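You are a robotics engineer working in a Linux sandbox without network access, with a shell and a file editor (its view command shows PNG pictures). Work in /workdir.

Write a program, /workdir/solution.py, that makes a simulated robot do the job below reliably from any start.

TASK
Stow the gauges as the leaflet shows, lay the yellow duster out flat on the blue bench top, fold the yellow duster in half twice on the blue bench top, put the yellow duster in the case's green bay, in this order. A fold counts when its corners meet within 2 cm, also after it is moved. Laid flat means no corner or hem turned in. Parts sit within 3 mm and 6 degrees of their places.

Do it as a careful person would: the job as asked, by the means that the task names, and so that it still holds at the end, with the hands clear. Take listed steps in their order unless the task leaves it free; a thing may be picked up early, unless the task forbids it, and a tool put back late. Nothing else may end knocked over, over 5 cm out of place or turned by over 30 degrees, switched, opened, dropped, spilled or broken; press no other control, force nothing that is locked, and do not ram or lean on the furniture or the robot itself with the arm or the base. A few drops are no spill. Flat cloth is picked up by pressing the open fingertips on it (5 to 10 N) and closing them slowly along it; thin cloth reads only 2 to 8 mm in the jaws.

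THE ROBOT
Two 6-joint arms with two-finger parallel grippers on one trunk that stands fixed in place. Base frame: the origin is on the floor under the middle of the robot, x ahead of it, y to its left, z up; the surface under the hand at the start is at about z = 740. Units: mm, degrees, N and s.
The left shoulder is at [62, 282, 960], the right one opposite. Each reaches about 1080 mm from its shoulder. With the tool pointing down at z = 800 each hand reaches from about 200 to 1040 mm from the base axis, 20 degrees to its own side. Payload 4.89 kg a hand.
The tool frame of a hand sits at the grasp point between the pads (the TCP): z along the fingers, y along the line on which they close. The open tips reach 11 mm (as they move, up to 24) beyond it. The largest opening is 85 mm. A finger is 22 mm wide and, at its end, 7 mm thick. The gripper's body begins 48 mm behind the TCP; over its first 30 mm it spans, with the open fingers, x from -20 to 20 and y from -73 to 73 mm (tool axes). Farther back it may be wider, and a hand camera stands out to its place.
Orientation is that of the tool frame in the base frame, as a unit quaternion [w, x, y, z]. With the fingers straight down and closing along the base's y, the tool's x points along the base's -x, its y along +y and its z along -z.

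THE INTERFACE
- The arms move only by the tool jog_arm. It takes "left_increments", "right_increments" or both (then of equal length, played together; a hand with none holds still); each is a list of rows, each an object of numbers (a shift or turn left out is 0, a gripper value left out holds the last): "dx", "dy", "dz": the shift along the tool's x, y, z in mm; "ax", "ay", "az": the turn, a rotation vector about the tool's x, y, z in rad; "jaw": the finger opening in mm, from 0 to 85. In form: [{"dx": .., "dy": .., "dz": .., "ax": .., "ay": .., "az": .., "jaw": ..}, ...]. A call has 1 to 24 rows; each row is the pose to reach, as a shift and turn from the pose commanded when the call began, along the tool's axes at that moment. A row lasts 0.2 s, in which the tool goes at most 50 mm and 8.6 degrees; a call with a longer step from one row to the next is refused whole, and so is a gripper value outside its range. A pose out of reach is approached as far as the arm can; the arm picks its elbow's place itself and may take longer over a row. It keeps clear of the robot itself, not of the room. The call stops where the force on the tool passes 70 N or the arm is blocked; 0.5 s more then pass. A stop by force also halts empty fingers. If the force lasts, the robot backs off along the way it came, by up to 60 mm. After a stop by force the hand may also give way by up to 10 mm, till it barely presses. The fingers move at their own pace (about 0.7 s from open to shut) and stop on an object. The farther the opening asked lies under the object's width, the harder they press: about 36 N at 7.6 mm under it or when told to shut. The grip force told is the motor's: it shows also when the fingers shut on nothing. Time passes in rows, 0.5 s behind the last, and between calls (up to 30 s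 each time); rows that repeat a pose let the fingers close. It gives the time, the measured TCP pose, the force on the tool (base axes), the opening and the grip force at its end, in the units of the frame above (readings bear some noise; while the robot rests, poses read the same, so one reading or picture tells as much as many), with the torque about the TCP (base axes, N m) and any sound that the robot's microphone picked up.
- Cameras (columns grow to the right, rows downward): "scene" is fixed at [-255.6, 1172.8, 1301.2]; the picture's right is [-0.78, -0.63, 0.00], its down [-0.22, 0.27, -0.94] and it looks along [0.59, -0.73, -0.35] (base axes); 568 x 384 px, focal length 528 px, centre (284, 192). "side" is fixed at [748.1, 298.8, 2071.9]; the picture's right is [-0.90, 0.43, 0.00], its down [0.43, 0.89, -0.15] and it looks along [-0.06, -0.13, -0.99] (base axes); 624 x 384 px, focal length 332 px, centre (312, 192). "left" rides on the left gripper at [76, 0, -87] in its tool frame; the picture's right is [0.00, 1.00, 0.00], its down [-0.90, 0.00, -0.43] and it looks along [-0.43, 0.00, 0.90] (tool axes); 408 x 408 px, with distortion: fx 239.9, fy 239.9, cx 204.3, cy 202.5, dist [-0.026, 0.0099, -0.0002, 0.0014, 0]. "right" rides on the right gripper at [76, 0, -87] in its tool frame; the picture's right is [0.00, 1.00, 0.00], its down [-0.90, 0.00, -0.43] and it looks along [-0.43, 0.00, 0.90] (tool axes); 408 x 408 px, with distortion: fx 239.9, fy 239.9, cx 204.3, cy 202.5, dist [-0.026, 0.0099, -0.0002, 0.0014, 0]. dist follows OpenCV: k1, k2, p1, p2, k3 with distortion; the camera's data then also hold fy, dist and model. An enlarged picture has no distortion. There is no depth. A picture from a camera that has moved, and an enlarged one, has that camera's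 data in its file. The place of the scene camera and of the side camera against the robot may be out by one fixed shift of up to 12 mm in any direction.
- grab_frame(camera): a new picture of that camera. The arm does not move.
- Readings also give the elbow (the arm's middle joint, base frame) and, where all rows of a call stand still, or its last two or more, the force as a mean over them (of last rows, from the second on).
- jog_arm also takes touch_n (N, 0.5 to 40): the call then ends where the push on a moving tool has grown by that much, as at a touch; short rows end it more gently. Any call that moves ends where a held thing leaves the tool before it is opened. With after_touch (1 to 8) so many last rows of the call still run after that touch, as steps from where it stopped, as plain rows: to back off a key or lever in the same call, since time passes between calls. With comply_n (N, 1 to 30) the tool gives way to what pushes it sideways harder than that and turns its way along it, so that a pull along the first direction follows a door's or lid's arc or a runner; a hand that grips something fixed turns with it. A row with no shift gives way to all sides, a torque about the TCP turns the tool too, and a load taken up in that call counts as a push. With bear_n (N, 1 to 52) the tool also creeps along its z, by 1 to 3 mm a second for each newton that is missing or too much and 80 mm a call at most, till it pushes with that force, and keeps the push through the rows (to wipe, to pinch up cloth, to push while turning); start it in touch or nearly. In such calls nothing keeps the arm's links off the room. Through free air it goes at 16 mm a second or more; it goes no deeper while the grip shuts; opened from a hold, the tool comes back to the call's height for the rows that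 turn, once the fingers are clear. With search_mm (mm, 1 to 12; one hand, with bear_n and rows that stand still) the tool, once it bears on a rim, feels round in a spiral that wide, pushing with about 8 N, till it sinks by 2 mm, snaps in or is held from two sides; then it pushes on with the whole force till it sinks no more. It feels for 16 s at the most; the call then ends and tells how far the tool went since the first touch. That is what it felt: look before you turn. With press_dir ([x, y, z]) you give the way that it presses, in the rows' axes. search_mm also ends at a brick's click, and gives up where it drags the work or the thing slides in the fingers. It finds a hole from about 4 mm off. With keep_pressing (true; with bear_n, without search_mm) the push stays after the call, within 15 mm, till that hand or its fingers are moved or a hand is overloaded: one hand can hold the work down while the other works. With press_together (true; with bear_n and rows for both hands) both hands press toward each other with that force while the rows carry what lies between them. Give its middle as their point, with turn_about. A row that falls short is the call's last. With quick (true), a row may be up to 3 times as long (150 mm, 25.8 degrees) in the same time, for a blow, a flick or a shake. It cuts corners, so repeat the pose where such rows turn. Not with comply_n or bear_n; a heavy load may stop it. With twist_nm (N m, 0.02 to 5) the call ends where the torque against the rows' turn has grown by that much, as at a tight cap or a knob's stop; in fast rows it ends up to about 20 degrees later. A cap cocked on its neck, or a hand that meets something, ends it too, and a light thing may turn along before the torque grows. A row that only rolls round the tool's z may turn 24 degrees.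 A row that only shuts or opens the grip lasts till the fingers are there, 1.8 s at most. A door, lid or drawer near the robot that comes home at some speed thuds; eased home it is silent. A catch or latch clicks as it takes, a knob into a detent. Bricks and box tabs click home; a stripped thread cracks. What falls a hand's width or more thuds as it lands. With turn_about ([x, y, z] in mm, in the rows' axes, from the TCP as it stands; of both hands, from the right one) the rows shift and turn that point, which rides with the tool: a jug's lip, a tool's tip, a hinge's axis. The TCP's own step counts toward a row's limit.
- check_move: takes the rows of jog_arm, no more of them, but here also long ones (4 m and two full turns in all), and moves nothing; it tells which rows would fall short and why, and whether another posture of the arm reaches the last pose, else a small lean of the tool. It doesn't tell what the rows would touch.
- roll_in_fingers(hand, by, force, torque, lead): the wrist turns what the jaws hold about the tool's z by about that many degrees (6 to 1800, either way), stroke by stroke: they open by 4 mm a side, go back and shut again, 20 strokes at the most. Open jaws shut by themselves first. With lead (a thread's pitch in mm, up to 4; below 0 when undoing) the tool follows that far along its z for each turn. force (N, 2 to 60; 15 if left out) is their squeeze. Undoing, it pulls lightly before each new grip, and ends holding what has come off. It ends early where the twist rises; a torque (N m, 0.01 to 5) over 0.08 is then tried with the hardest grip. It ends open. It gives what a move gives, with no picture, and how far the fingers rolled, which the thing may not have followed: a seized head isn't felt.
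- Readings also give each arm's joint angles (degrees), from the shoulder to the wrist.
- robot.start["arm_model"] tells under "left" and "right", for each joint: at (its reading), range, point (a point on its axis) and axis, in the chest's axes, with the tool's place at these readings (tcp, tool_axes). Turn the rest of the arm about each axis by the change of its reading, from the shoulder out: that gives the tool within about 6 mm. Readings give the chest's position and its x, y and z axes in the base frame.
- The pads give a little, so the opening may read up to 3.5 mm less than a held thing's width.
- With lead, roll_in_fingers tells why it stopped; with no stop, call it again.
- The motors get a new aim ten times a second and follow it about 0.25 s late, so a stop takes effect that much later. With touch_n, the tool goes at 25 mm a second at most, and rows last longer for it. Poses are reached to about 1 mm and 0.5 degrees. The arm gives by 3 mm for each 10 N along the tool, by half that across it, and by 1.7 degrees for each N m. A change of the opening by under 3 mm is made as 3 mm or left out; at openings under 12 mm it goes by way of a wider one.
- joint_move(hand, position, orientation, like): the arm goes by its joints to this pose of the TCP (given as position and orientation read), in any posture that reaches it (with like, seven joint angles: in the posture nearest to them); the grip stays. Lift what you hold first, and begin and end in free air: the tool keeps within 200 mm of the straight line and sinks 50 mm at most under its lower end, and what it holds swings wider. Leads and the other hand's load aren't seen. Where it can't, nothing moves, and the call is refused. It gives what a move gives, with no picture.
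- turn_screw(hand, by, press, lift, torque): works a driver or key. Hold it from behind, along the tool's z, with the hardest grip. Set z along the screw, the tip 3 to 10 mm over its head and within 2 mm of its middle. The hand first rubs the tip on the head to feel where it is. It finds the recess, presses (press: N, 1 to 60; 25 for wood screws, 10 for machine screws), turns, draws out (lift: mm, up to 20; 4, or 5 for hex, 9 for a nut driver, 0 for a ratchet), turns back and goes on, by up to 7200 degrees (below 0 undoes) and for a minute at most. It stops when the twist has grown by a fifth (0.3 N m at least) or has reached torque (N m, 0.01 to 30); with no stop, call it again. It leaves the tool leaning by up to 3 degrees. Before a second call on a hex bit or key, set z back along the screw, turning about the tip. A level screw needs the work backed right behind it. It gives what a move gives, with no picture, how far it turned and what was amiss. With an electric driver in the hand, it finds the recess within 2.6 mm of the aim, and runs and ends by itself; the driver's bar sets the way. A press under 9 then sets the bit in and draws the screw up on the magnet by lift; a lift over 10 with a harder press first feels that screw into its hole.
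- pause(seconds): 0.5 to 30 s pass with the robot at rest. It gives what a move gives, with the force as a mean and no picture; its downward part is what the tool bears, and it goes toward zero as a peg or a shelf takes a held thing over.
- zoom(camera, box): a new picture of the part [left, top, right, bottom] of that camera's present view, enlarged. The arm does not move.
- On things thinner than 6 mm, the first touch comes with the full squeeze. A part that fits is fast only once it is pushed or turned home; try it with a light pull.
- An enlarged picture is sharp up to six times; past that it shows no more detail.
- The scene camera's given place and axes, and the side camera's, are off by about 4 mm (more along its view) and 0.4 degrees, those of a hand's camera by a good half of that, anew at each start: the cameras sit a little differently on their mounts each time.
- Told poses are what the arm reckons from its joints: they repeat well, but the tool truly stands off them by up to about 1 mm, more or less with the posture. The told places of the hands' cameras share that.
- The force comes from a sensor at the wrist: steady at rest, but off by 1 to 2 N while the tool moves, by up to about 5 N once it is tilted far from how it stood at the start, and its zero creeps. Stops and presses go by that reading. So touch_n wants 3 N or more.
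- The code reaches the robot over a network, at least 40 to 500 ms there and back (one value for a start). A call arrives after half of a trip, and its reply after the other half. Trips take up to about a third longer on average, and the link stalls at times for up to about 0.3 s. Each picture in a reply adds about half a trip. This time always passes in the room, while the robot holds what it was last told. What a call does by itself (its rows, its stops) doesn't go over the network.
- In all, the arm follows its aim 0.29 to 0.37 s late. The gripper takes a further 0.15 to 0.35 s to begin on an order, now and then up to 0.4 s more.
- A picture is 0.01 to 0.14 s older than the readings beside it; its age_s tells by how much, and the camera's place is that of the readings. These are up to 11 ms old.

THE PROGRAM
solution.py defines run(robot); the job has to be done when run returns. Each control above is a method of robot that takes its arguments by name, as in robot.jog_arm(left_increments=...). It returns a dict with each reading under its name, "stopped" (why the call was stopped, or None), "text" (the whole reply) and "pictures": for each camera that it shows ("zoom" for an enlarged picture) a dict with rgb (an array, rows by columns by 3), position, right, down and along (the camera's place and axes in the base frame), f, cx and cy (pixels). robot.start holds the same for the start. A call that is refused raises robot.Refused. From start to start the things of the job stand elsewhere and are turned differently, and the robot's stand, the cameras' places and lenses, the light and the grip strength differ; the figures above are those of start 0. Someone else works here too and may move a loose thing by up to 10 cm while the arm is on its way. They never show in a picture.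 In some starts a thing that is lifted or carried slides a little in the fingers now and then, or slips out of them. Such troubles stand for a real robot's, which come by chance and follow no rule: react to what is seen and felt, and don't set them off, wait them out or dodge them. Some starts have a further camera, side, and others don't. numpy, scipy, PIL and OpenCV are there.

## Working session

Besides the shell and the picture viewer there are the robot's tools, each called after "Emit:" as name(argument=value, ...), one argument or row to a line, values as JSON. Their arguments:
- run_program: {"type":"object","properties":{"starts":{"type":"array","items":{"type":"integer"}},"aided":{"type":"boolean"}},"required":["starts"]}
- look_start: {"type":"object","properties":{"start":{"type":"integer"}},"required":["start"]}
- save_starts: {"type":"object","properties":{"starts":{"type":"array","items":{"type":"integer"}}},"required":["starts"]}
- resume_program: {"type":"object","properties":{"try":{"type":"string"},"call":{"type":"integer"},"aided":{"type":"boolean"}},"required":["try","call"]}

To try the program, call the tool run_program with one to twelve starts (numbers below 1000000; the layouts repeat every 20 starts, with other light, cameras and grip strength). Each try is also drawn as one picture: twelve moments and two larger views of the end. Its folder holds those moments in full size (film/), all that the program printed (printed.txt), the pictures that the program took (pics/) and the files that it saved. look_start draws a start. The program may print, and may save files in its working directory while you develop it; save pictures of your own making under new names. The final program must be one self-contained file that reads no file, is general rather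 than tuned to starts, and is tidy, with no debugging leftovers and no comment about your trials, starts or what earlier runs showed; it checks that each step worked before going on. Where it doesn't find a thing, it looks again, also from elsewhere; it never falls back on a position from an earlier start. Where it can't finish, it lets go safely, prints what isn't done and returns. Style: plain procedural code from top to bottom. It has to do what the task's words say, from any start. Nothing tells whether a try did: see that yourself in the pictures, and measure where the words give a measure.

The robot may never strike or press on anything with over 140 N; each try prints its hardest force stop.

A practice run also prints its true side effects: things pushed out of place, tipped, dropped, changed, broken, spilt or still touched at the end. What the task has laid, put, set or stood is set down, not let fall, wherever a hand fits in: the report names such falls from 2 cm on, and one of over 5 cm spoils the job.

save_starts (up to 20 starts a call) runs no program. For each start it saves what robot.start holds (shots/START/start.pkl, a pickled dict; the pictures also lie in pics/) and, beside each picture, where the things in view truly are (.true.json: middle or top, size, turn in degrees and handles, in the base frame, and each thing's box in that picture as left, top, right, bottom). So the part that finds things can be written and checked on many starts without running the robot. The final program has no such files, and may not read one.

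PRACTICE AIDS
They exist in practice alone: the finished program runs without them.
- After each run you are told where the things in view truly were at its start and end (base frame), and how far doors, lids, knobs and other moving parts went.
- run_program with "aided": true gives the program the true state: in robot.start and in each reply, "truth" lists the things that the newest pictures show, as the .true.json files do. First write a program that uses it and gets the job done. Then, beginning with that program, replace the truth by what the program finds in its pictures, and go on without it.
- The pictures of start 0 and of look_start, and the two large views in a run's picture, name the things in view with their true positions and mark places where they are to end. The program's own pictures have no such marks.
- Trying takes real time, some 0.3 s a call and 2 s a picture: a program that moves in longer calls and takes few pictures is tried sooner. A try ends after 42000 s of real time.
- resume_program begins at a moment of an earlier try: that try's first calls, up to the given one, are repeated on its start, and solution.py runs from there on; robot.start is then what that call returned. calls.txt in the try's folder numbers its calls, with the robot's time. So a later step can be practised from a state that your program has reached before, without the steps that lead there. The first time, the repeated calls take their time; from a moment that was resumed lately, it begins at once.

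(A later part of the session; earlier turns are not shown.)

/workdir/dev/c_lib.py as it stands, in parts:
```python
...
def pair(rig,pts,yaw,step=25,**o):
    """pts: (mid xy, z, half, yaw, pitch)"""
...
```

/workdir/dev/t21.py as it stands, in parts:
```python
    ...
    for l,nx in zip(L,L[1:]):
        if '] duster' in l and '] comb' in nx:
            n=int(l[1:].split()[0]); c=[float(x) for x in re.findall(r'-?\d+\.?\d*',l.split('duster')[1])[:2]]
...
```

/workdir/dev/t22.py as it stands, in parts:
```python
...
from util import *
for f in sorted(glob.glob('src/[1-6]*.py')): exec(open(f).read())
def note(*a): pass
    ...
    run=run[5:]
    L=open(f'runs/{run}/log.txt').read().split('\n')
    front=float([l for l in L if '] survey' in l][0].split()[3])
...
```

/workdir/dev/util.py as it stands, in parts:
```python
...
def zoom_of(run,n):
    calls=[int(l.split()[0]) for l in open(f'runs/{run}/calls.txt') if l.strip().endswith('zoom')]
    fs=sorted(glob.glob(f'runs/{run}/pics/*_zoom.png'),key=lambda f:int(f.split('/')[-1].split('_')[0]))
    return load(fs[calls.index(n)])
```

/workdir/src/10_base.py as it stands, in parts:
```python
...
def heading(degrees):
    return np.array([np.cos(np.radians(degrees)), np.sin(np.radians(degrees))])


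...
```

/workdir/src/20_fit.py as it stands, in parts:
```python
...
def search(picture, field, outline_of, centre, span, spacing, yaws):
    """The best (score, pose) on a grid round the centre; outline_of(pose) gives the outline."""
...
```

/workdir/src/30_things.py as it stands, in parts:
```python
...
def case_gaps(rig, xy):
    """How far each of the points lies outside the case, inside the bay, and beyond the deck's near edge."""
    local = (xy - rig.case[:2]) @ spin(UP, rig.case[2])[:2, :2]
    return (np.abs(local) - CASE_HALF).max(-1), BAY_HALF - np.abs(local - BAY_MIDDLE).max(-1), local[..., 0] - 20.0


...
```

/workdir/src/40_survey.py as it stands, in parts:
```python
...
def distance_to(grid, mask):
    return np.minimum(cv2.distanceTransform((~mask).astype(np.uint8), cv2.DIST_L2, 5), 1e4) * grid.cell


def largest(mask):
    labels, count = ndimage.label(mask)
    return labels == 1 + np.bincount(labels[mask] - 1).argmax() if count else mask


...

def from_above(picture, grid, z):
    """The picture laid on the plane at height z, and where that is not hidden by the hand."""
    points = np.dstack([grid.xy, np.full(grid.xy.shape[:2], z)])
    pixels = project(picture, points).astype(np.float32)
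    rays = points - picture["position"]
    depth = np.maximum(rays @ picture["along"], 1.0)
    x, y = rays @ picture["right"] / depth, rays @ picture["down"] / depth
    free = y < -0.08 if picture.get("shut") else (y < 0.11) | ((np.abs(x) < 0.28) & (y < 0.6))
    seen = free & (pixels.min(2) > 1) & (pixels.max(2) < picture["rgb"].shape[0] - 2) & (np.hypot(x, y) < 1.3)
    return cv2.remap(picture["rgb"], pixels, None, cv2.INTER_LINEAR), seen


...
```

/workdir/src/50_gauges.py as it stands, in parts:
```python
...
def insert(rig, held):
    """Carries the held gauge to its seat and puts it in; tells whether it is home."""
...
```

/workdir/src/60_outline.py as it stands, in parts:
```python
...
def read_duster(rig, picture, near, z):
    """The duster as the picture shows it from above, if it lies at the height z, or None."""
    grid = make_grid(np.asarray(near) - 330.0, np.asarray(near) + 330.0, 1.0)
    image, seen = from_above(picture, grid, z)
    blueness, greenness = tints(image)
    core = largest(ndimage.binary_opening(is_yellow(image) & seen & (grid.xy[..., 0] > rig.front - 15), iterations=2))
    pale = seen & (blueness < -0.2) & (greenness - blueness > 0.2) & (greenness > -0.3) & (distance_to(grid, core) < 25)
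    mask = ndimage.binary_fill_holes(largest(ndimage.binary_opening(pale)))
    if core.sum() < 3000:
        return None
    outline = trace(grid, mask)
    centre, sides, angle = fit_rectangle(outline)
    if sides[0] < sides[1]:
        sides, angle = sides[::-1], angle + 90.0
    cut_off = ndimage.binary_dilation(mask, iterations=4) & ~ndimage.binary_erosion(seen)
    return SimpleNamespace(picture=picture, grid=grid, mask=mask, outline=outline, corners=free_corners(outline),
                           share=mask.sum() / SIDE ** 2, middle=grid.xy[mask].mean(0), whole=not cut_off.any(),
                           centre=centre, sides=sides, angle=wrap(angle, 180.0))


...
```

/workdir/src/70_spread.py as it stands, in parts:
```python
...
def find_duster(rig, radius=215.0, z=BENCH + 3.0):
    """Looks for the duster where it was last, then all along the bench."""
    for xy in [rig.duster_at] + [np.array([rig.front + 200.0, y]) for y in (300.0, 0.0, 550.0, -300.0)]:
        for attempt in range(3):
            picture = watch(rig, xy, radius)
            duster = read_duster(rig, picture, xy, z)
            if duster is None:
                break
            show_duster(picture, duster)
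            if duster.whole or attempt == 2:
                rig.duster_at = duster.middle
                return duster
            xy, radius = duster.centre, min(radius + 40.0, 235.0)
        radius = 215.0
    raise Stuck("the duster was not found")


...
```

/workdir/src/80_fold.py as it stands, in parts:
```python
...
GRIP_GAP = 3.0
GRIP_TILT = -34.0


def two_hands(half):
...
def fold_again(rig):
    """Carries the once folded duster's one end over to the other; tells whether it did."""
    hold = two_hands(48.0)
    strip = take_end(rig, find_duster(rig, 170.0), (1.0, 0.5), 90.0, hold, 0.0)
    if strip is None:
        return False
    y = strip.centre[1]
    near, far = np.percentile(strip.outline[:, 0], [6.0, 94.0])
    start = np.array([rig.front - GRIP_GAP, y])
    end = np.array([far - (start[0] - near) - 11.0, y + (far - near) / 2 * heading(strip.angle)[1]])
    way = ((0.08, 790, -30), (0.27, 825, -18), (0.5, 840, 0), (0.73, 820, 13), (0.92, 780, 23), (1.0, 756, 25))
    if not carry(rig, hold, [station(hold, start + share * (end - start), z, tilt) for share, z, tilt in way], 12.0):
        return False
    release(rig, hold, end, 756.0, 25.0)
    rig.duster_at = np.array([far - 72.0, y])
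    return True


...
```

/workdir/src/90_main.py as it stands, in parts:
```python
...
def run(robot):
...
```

View /workdir/v/a.png

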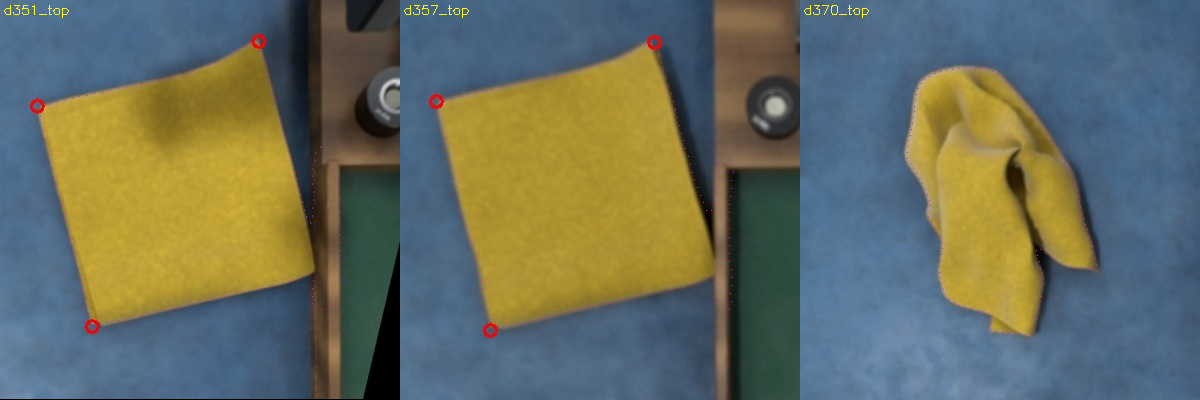

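```bash
cd /workdir && cat > dev/t23.py <<'E'
import sys,re,glob,numpy as np
for d in sorted(sum([glob.glob(f'runs/{k}_start*') for k in sys.argv[1:]],[])):
    L=[l for l in open(d+'/log.txt') if 'level' not in l]
    s=[l for l in L if '] survey' in l]
    if not s: continue
    front=float(s[0].split()[3]); cy=float(re.findall(r'-?\d+\.?\d*',s[0].split('survey')[1])[2])
    last=None; out=[]
    for l in L:
        w=l.split()
        if len(w)<3: continue
        if w[2]=='duster':
            v=[float(x) for x in re.findall(r'-?\d+\.?\d*',l.split('duster')[1])[:6]]
            if last in('square',): out.append(f'S({v[0]-front-185:.0f},{v[1]-cy-305:.0f})')
            if last=='holding': out.append(f'F({v[0]-front:.0f},{v[1]:.0f},{(v[4]+45)%90-45:.0f})')
            if last=='comb': out.append(f'C({v[0]-front-190:.0f},{v[1]-cy-325:.0f})')
        if w[2] in('duster','square','holding','comb','pull','jut','shake'): last=w[2]
        if w[2]=='GRIP': out.append('GRIPFAIL')
        if w[2]=='nothing': out.append('nothing')
    print(d[5:],' '.join(out))
E
python3 dev/t23.py 061 062 063 | cut -c1-250
```

```text
061_start120 GRIPFAIL nothing C(-26,7) S(0,-1) F(100,156,-1) F(200,78,-1) C(43,-0) C(42,-1) C(34,2) C(40,3) C(32,3) C(40,1) C(33,-4) C(34,-2) C(38,-1) C(34,-4) C(44,1) C(41,-5) C(42,-4) C(40,-3) C(-2,-2) C(40,-1) C(36,-3) C(39,-0) C(37,-5) C(38,-5) C
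061_start122 GRIPFAIL C(-49,-21) S(-10,-10) C(-35,31) S(1,4) F(98,6,-0) F(197,-18,1) C(49,-3) C(54,-5) S(4,-0) C(49,-7) C(53,-10) S(4,-2) C(51,11) C(107,-3) C(63,-6) C(104,-2) C(21,28) C(-18,-42) C(21,50) C(-8,-36) C(27,55) C(88,-45) C(21,41) C(84,-5
061_start123 C(54,51) C(39,24) C(8,38) C(-2,6) F(95,52,0) F(193,-18,-1) C(25,12) C(59,2) C(47,11) C(52,1) C(48,8) C(52,-0) C(47,12) C(49,1) C(46,11) C(51,0) C(-12,18) S(-3,-4) C(-6,-22) C(5,8) C(-2,-3) C(-6,-3) C(5,-0) C(-4,-11) F(95,51,1) F(194,-22,
061_start126 C(-32,-16) S(-5,6) C(-3,10) F(98,130,-0) F(196,49,3) C(56,23) C(35,7) S(-3,2) C(9,-2) S(6,8) S(-4,4) S(2,10) S(10,11) S(-1,6) S(2,3) S(1,15) S(0,5) C(-2,13) C(7,6) F(99,124,0) F(199,51,0) F(170,-157,-0) C(36,-6) S(4,6) C(39,7) C(42,6) C(
061_start129 C(-26,-29) S(1,0) F(97,55,0) F(196,-18,-1) C(48,13) C(27,-13) S(5,-2) C(39,58) C(39,53) C(53,-55) C(42,52) C(46,-58) C(39,52) C(48,-71) C(43,55) C(49,-70) C(43,51) C(50,-70) C(40,51) C(52,-55) C(40,53) C(14,4) C(-11,-11) C(5,8) C(0,-8) C
061_start130 nothing C(-66,-24) C(29,-25) F(97,60,1) F(190,-20,-1) C(-7,13) C(61,-49) C(24,53) C(56,-45) C(2,30) C(-20,24) C(-11,-2) F(93,55,0) F(191,-15,-2) F(137,-215,-2) C(35,-8) C(0,-13) C(16,24) C(38,4) C(33,-9) C(34,8) C(23,-5) C(60,4) S(-0,-1)
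062_start141 C(30,13) C(-38,-18) S(-1,-1) S(-1,5) S(2,5) C(-3,2) F(98,54,0) F(194,-21,1) F(140,-216,-4)
062_start143 C(41,55) C(63,-35) C(10,-6) S(-2,6) S(0,1) S(0,3) S(-6,-1) S(-15,8) C(-2,8) S(-10,5) C(8,3) C(8,16) S(1,17) C(-17,-29) C(10,20) C(-10,-2) S(3,6) C(6,0) F(98,52,1) F(200,-16,0) F(160,-217,-2)
062_start145 nothing nothing C(-46,6) S(-7,11) S(-3,0) F(97,2,0) F(197,-18,2) F(141,-266,-3)
062_start146 nothing C(-37,-12) S(-4,12) C(-1,11) S(4,7) F(97,127,0) F(195,49,1) F(167,-155,0)
062_start148 nothing nothing nothing C(-18,-24) S(-5,-2) F(96,56,1) F(197,-16,2) F(139,-218,-2)
062_start149 GRIPFAIL nothing C(-20,-30) S(1,-4) C(4,-1) C(5,1) C(13,-6) C(3,-0) C(5,-1) F(98,54,-0) F(199,-17,0) F(143,-215,-1)
062_start151 C(26,4) C(-42,15) S(-1,5) C(12,6) C(21,16) S(13,-7) C(13,2) F(96,103,-0) F(197,31,-2) F(143,-163,-2)
062_start152 nothing nothing nothing C(39,36) C(-12,-42) S(-1,-3) S(0,4) F(98,57,0) F(200,-19,-1) F(146,-211,-1)
062_start153 C(-47,5) S(-1,-1) F(98,107,-1) F(201,34,1) F(141,-166,-2)
062_start156 C(-32,-16) S(-11,7) C(4,-2) F(98,102,0) F(196,31,0) F(144,-165,-1)
062_start158 nothing C(42,-6) C(-35,-31) C(-2,-1) F(96,4,0) F(195,-16,-2) F(141,-264,-3)
062_start162 C(-54,-20) S(-4,-7) C(-12,9) S(-22,-12) C(0,-9) S(-17,4) C(40,23) C(-1,7) F(98,3,0) F(197,-12,1) F(143,-267,-1)
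063_start200 nothing nothing C(-38,6) S(3,-4) F(100,156,-1) F(199,79,0) F(141,-117,-4)
063_start204 C(-12,-19) C(-3,5) F(96,124,-1) F(194,48,0) F(100,-149,-2)
063_start205 nothing C(-13,-55) S(2,3) C(-22,-48) C(2,-0) F(97,8,-1) F(196,-20,0) F(138,-268,-1)
063_start207 nothing C(49,51) C(46,-39) S(-5,-13) C(12,-14) C(-27,-21) C(5,-21) C(4,1) F(97,152,0) F(200,79,0) F(139,-120,-3)
063_start210 nothing C(-28,-23) S(-1,2) S(8,3) S(5,-1) C(2,4) S(3,3) F(97,56,0) F(195,-18,0) F(145,-212,-1)
063_start212 nothing C(36,26) C(-21,-32) S(-0,-3) C(-1,-1) F(99,56,-1) F(193,-19,2) F(142,-211,-4)
063_start214 GRIPFAIL C(-52,-6) S(-3,18) F(97,6,0) F(197,-19,1) F(144,-263,-3)
063_start215 nothing C(69,6) S(7,6) S(10,1) C(-41,33) S(-0,2) F(96,58,-0) F(194,-16,-2) F(135,-211,-1)
063_start217 GRIPFAIL nothing C(46,-4) S(3,-5) C(-12,34) F(97,107,-1) F(195,31,1) F(141,-161,-4)
063_start219 nothing GRIPFAIL C(39,-40) S(8,-8) S(4,4) C(4,-4) F(97,109,0) F(195,23,2) F(140,-164,-2)
063_start223 GRIPFAIL C(47,-29) C(22,-18) S(11,14) C(22,36) S(11,-14) C(6,-2) F(100,53,0) F(232,-55,14) C(53,12) C(22,4) C(-3,10) S(3,11) C(38,33) C(-7,5) C(-2,2) F(99,54,-0) F(196,-21,2) F(157,-218,-3)
063_start226 GRIPFAIL nothing C(-38,-21) S(-6,15) C(-2,3) F(97,125,-0) F(195,48,0) F(170,-153,-2)
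```

```bash
cd /workdir && for r in 063_start214 063_start217 063_start219 063_start223 062_start149 061_start122; do echo == $r; grep -B2 -A4 "GRIP FAILED" runs/$r/log.txt | cut -c1-150; done
```

```text
== 063_start214
[126 231s] identify [ 605.04 -116.98] 0.91 small ring [ 610.51 -116.7     0.  ]
[126 231s] grip small ring right 0.0 0.0 34.0 38.0
[129 239s] GRIP FAILED 24.9 [ 0.19  0.4  -0.33] None
[133 245s] identify [ 627.93 -468.88] 0.91 large ring [ 628.29 -468.84    0.  ]
[133 245s] grip large ring right 0.0 0.0 46.0 38.0
[137 253s] held large ring w 45.6 [ 0.42 -0.07 -0.  ] 0.89
[140 258s] held large ring w 45.6 [ 0.31 -0.31  0.53] 0.84
== 063_start217
[137 194s] identify [ 470.46 -444.64] 0.93 large ring [ 470.88 -444.52    0.  ]
[137 194s] grip large ring right 0.0 0.0 46.0 38.0
[139 199s] GRIP FAILED 56.3 [ 0.02  0.02 10.19] stopped in row 11 (right hand): the force on the tool changed by as much as
[143 203s] identify [ 726.66 -344.32] 0.92 middle ring [ 727.1  -344.14    0.  ]
[143 203s] grip middle ring right 0.0 0.0 40.0 21.67
[147 210s] held middle ring w 39.0 [ 0.32 -0.04 -0.01] 0.88
[150 213s] held middle ring w 39.0 [ 0.14 -0.16 -0.63] 0.79
== 063_start219
[184 352s] identify [629.7  -25.91] 0.89 vee block [624.99 -27.11 133.18]
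[184 352s] grip vee block right -46.82 0.0 28.0 36.96
[187 360s] GRIP FAILED 19.1 [ 0.21  0.11 -0.34] None
[191 365s] identify [ 817.9 -180. ] 0.94 small ring [ 823.73 -179.94    0.  ]
[193 368s] identify [ 712.07 -311.31] 0.93 middle ring [ 712.5  -311.21    0.  ]
[195 371s] identify [ 805.54 -449.76] 0.94 large ring [ 805.87 -449.63    0.  ]
[199 377s] identify [671.14   8.88] 0.92 vee block [664.     4.97 137.5 ]
== 063_start223
[74 137s] identify [754.73 -50.17] 0.87 middle plug [754.97 -50.31   0.  ]
[74 137s] grip middle plug right 0.0 0.0 15.0 38.0
[77 143s] GRIP FAILED 5.6 [-0.57 -0.19  0.22] None
[83 151s] identify [803.46 -74.7 ] 0.87 middle plug [806.18 -75.47   0.  ]
[83 151s] grip middle plug right 0.0 0.0 15.0 38.0
[87 158s] held middle plug w 14.8 [-0.16 -0.25 -0.  ] 0.76
[90 163s] held middle plug w 14.8 [-0.11  0.05 -0.  ] 0.73
== 062_start149
[120 194s] identify [629.84  65.51] 0.88 vee block [625.27  64.37 122.88]
[120 194s] grip vee block right -57.12 0.0 28.0 36.73
[123 202s] GRIP FAILED 18.9 [0.23 0.33 0.16] None
[127 208s] identify [513.1 -35.4] 0.93 cylinder square [507.2  -34.99   0.  ]
[127 208s] grip cylinder square right 0.0 0.0 19.6 38.0
[131 215s] held cylinder square w 20.0 [0.22 0.66 0.  ] 0.85
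[134 220s] held cylinder square w 20.0 [ 0.53 -0.29  0.  ] 0.86
== 061_start122
[90 138s] identify [751.99 -65.66] 0.81 vee block [746.71 -65.41  88.81]
[90 138s] grip vee block right 88.81 0.0 28.0 35.62
[93 146s] GRIP FAILED 18.8 [-0.31 -0.39 -0.04] None
[97 153s] identify [490.84 -97.35] 0.94 cylinder square [485.02 -97.35   0.  ]
[97 153s] grip cylinder square right 0.0 0.0 19.6 38.0
[101 160s] held cylinder square w 19.6 [ 0.65 -0.11  0.  ] 0.9
[104 164s] held cylinder square w 19.6 [-0.19  0.42  0.  ] 0.83
```

```bash
cd /workdir && cat > dev/t24.py <<'E'
import sys,glob,re; sys.path.insert(0,'dev')
from util import *
src=''.join(open(f).read() for f in sorted(glob.glob('src/[1-6]*.py')))
old={}; exec(src,old)
a='''    pale = seen & (blueness < -0.2) & (greenness - blueness > 0.2) & (greenness > -0.3) & (distance_to(grid, core) < 25)
    mask = ndimage.binary_fill_holes(largest(ndimage.binary_opening(pale)))
    if core.sum() < 3000:
        return None
'''
b='''    if core.sum() < 3000:
        return None
    pale = (blueness < -0.2) & (greenness - blueness > 0.2) & (greenness > np.median(greenness[core]) - 0.05)
    mask = ndimage.binary_fill_holes(largest(ndimage.binary_opening(core | pale & seen & (distance_to(grid, core) < 25))))
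'''
assert a in src
new={}; exec(src.replace(a,b),new)
from types import SimpleNamespace
from multiprocessing import Pool
def one(run):
    rows=[]
    L=open(f'runs/{run}/log.txt').read().split('\n')
    front=float([l for l in L if '] survey' in l][0].split()[3])
    for l in L:
        if '] duster' in l:
            n=int(l[1:].split()[0]); c=[float(x) for x in re.findall(r'-?\d+\.?\d*',l.split('duster')[1])[:2]]
            try: p=zoom_of(run,n)
            except Exception as e: continue
            d0,d1=[m['read_duster'](SimpleNamespace(front=front),p,np.array(c),743.) for m in (old,new)]
            if d0 is None: continue
            diff=np.abs(d0.sides-d1.sides).max()+(d0.mask^d1.mask).sum()/200
            im=old['from_above'](p,d0.grid,743.)[0].copy(); im[d0.mask&~d1.mask]=(255,0,0); im[d1.mask&~d0.mask]=(0,0,255)
            h=int(max(d0.sides[0]*.65,110))
            rows.append((diff,f'{run[-3:]}:{n} {d0.sides.round()} {d1.sides.round()} {len(d0.corners)}{len(d1.corners)}',im[330-h:330+h,330-h:330+h][::-1,::-1,::-1].copy(),len(d0.corners)-len(d1.corners)))
    return rows
runs=[r[5:] for r in sorted(sum([glob.glob(f'runs/{k}_start*') for k in sys.argv[1:]],[]))]
with Pool(4) as P: rows=sum(P.map(one,runs),[])
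rows.sort(key=lambda r:-r[0])
print(len(rows),np.percentile([r[0] for r in rows],[50,90,97,99]).round(1),np.bincount([r[3]+3 for r in rows]))
ims=[]
for r in rows[:18]:
    im=cv2.resize(r[2],(220,220),interpolation=cv2.INTER_AREA); cv2.putText(im,r[1],(2,12),0,.33,(255,255,255),1); ims.append(im)
ims+=[ims[0]*0]*(-len(ims)%6); cv2.imwrite('v/a.png',np.vstack([np.hstack(ims[i:i+6]) for i in range(0,len(ims),6)]))
E
time python3 dev/t24.py 058 062 063
```

```text
464 [0.  1.3 2.6 4.9] [  0   0   4 456   4]
real	1m4.208s
user	1m52.579s
sys	0m9.183s
```

View /workdir/v/a.png

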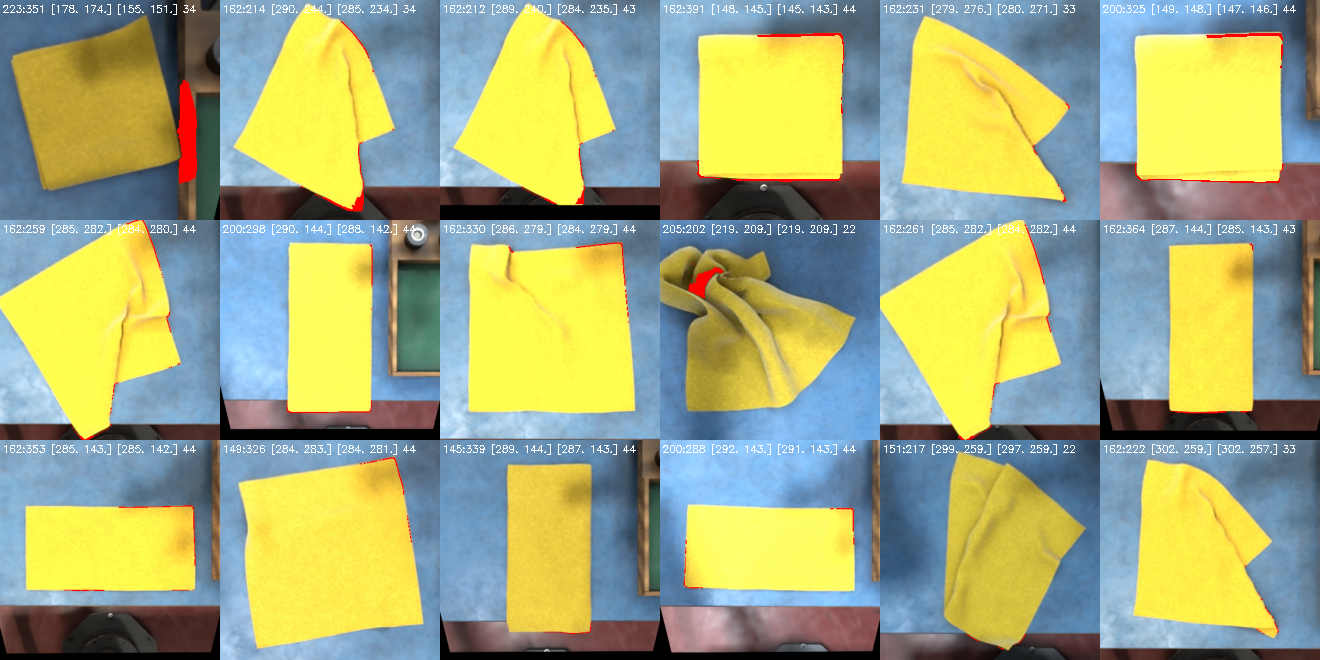

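```bash
cd /workdir && python3 - <<'E'
def sub(f,a,b):
    f='src/'+f; s=open(f).read(); assert s.count(a)==1,(f,a,s.count(a)); open(f,'w').write(s.replace(a,b))
sub('60_outline.py','''    pale = seen & (blueness < -0.2) & (greenness - blueness > 0.2) & (greenness > -0.3) & (distance_to(grid, core) < 25)
    mask = ndimage.binary_fill_holes(largest(ndimage.binary_opening(pale)))
    if core.sum() < 3000:
        return None
''','''    if core.sum() < 3000:
        return None
    outside, in_bay, _ = case_gaps(rig, grid.xy)
    pale = seen & (blueness < -0.2) & (greenness - blueness > 0.2) & (greenness > -0.3) & (distance_to(grid, core) < 25)
    off_wood = (outside > 15) | (in_bay > 3)
    mask = ndimage.binary_fill_holes(largest(ndimage.binary_opening(core | pale & off_wood)))
''')
s=open('dev/t24.py').read()
s=s.replace("old={}; exec(src,old)","old={}; exec(''.join(open(f).read() for f in sorted(glob.glob('dev/src_062b/[1-6]*.py'))),old)")
s=s.replace("assert a in src\nnew={}; exec(src.replace(a,b),new)","new={}; exec(src,new)")
s=s.replace("    for l in L:\n","    case=np.array([float(x) for x in re.findall(r'-?\\d+\\.?\\d*',[l for l in L if '] survey' in l][0].split('survey')[1])[1:4]])\n    for l in L:\n").replace("SimpleNamespace(front=front)","SimpleNamespace(front=front,case=case)")
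open('dev/t24.py','w').write(s)
E
python3 dev/t24.py 062 063; python3 - <<'E'
import cv2
im=cv2.imread('/workdir/v/a.png'); cv2.imwrite('/workdir/v/a.png',im[:220])
E
```

```text
345 [0.  0.  0.3 1.3] [  0   0   3 341   1]
```

View /workdir/v/a.png

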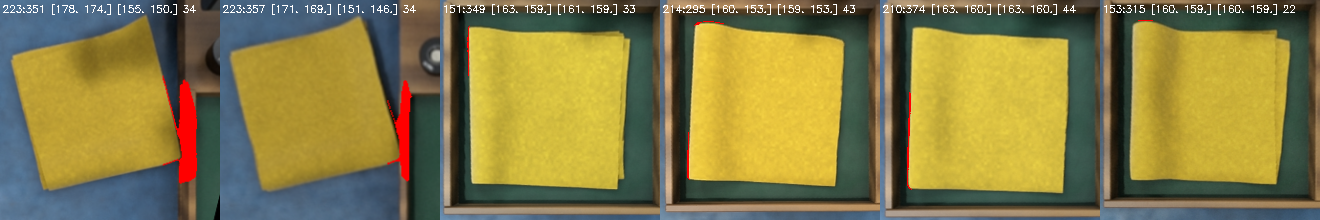

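```bash
cd /workdir && cat > dev/t25.py <<'E'
import sys,re,glob,ast,numpy as np
np.set_printoptions(precision=0,suppress=True,linewidth=200)
for d in sorted(sum([glob.glob(f'runs/{k}_start*') for k in sys.argv[1:]],[])):
    out=[]
    for l in open(d+'/log.txt'):
        if '] duster' not in l or '[[' not in l: continue
        sh=float(re.search(r'share ([\d.]+)',l).group(1)); v=[float(x) for x in re.findall(r'-?\d+\.?\d*',l.split('duster')[1])[:5]]
        C=np.array(ast.literal_eval(l[l.index('[['):l.index(']]')+2]),float)
        D=np.linalg.norm(C[:,None]-C[None],axis=2)
        if 'FLAT' in l: out.append('\n   '+l.split()[0][1:]); pair=None
        elif not out: continue
        elif .47<sh<.54 and v[2]>275 and np.sort(D,1)[:,1].max()<25:
            j=D[0,1:].argmin()+1; k=[i for i in (1,2,3) if i!=j]; pair=([0,j],k)
            out.append(f'strip {D[0,j]:.0f}/{D[k[0],k[1]]:.0f}'); pair=sorted(pair,key=lambda p:C[p,0].mean())
        elif .23<sh<.3 and D.max()<35 and pair:
            u=C[:,:2].mean(0)-v[:2]; a=np.arctan2(u[1],u[0])-np.pi/4; e=np.array([[np.cos(a),np.sin(a)],[-np.sin(a),np.cos(a)]])
            o=e@(C[pair[0]].mean(0)-C[pair[1]].mean(0))[:2]
            out.append(f'| {o[0]:.0f},{o[1]:.0f} ({D.max():.0f})')
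        else: pair=None
    print(d[5:],*out)
E
python3 dev/t25.py 058 061
```

```text
058_start101
058_start104 
   286 strip 6/5 strip 6/8 | -8,0 (10) | -7,-0 (10) | -6,-2 (10)
058_start107 
   265 strip 8/6 strip 7/9 | -6,-4 (10) | -6,-4 (11) | -5,-5 (10)
058_start112
058_start114 
   333 strip 4/2 strip 3/2 | -3,-1 (9) | -1,-1 (16) | -1,-2 (7)
058_start115 
   242 strip 4/8 strip 3/8 strip 4/8 strip 4/8 | -1,1 (13) | -1,0 (13) | 1,-1 (13)
058_start117 
   259 strip 6/11 strip 6/11 strip 6/11 | 3,2 (11) | 2,1 (10) | 5,-0 (12)
058_start119 
   262 strip 4/3 strip 4/4 | -6,2 (13) | -6,1 (14) | -7,-0 (13)
061_start120 
   257 strip 6/8 strip 5/8 | 5,0 (14) | 6,-5 (16) | 6,-4 (17) | 6,-5 (14) | 5,-5 (14) | 4,-6 (13) | 3,-5 (11) | 2,-6 (10) | 0,-4 (9) | 0,-4 (10) | 0,-5 (10) | -1,-5 (10)
061_start122 
   246 strip 5/2 strip 5/2 | -0,-2 (9)
061_start123 
   279 strip 4/5 strip 15/6 | 3,-4 (10) 
   616 strip 2/2 strip 3/3 | -5,7 (13) | -4,6 (15) | -2,4 (11) | -2,4 (11)
061_start126 
   205 strip 8/6 strip 9/8 | -6,5 (10) 
   503 strip 4/5 strip 4/4 strip 4/5 | 0,-11 (14) | 1,-11 (15) | 1,-11 (17) | 1,-11 (15) | 2,-11 (15) 
   815 strip 3/3 strip 4/3 | -4,-3 (9)
061_start129 
   228 strip 6/4 strip 7/4 | -1,-2 (6) 
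   707 strip 7/11 strip 11/11 | -1,-4 (9) | -1,-4 (9) | 3,-5 (13) | 3,-5 (13)
061_start130 
   221 strip 10/12 strip 10/12 | -2,2 (9) 
   356 strip 2/2 strip 2/1 strip 2/2 | 5,-8 (13) | 6,-9 (14) | 5,-9 (16) | 5,-9 (16) 
   653 strip 5/2 strip 6/2 strip 6/3 | -1,-8 (13)
```

```bash
cd /workdir && python3 - <<'E'
def sub(f,a,b):
    f='src/'+f; s=open(f).read(); assert s.count(a)==1,(f,a,s.count(a)); open(f,'w').write(s.replace(a,b))
sub('80_fold.py','''    end = np.array([far - (start[0] - near) - 11.0, y + (far - near) / 2 * heading(strip.angle)[1]])
''','''    end = np.array([far - (start[0] - near), y + (far - near) / 2 * heading(strip.angle)[1]]) - RELEASE_DRIFT
''')
sub('80_fold.py','''GRIP_TILT = -34.0
''','''GRIP_TILT = -34.0
RELEASE_DRIFT = np.array([13.5, -2.5])
''')
E
python3 dev/final.py; dev/build.sh dev/dbg.py
```

```text
unused: set()
long lines 0 max 120 lines 1847
1969 solution.py
```

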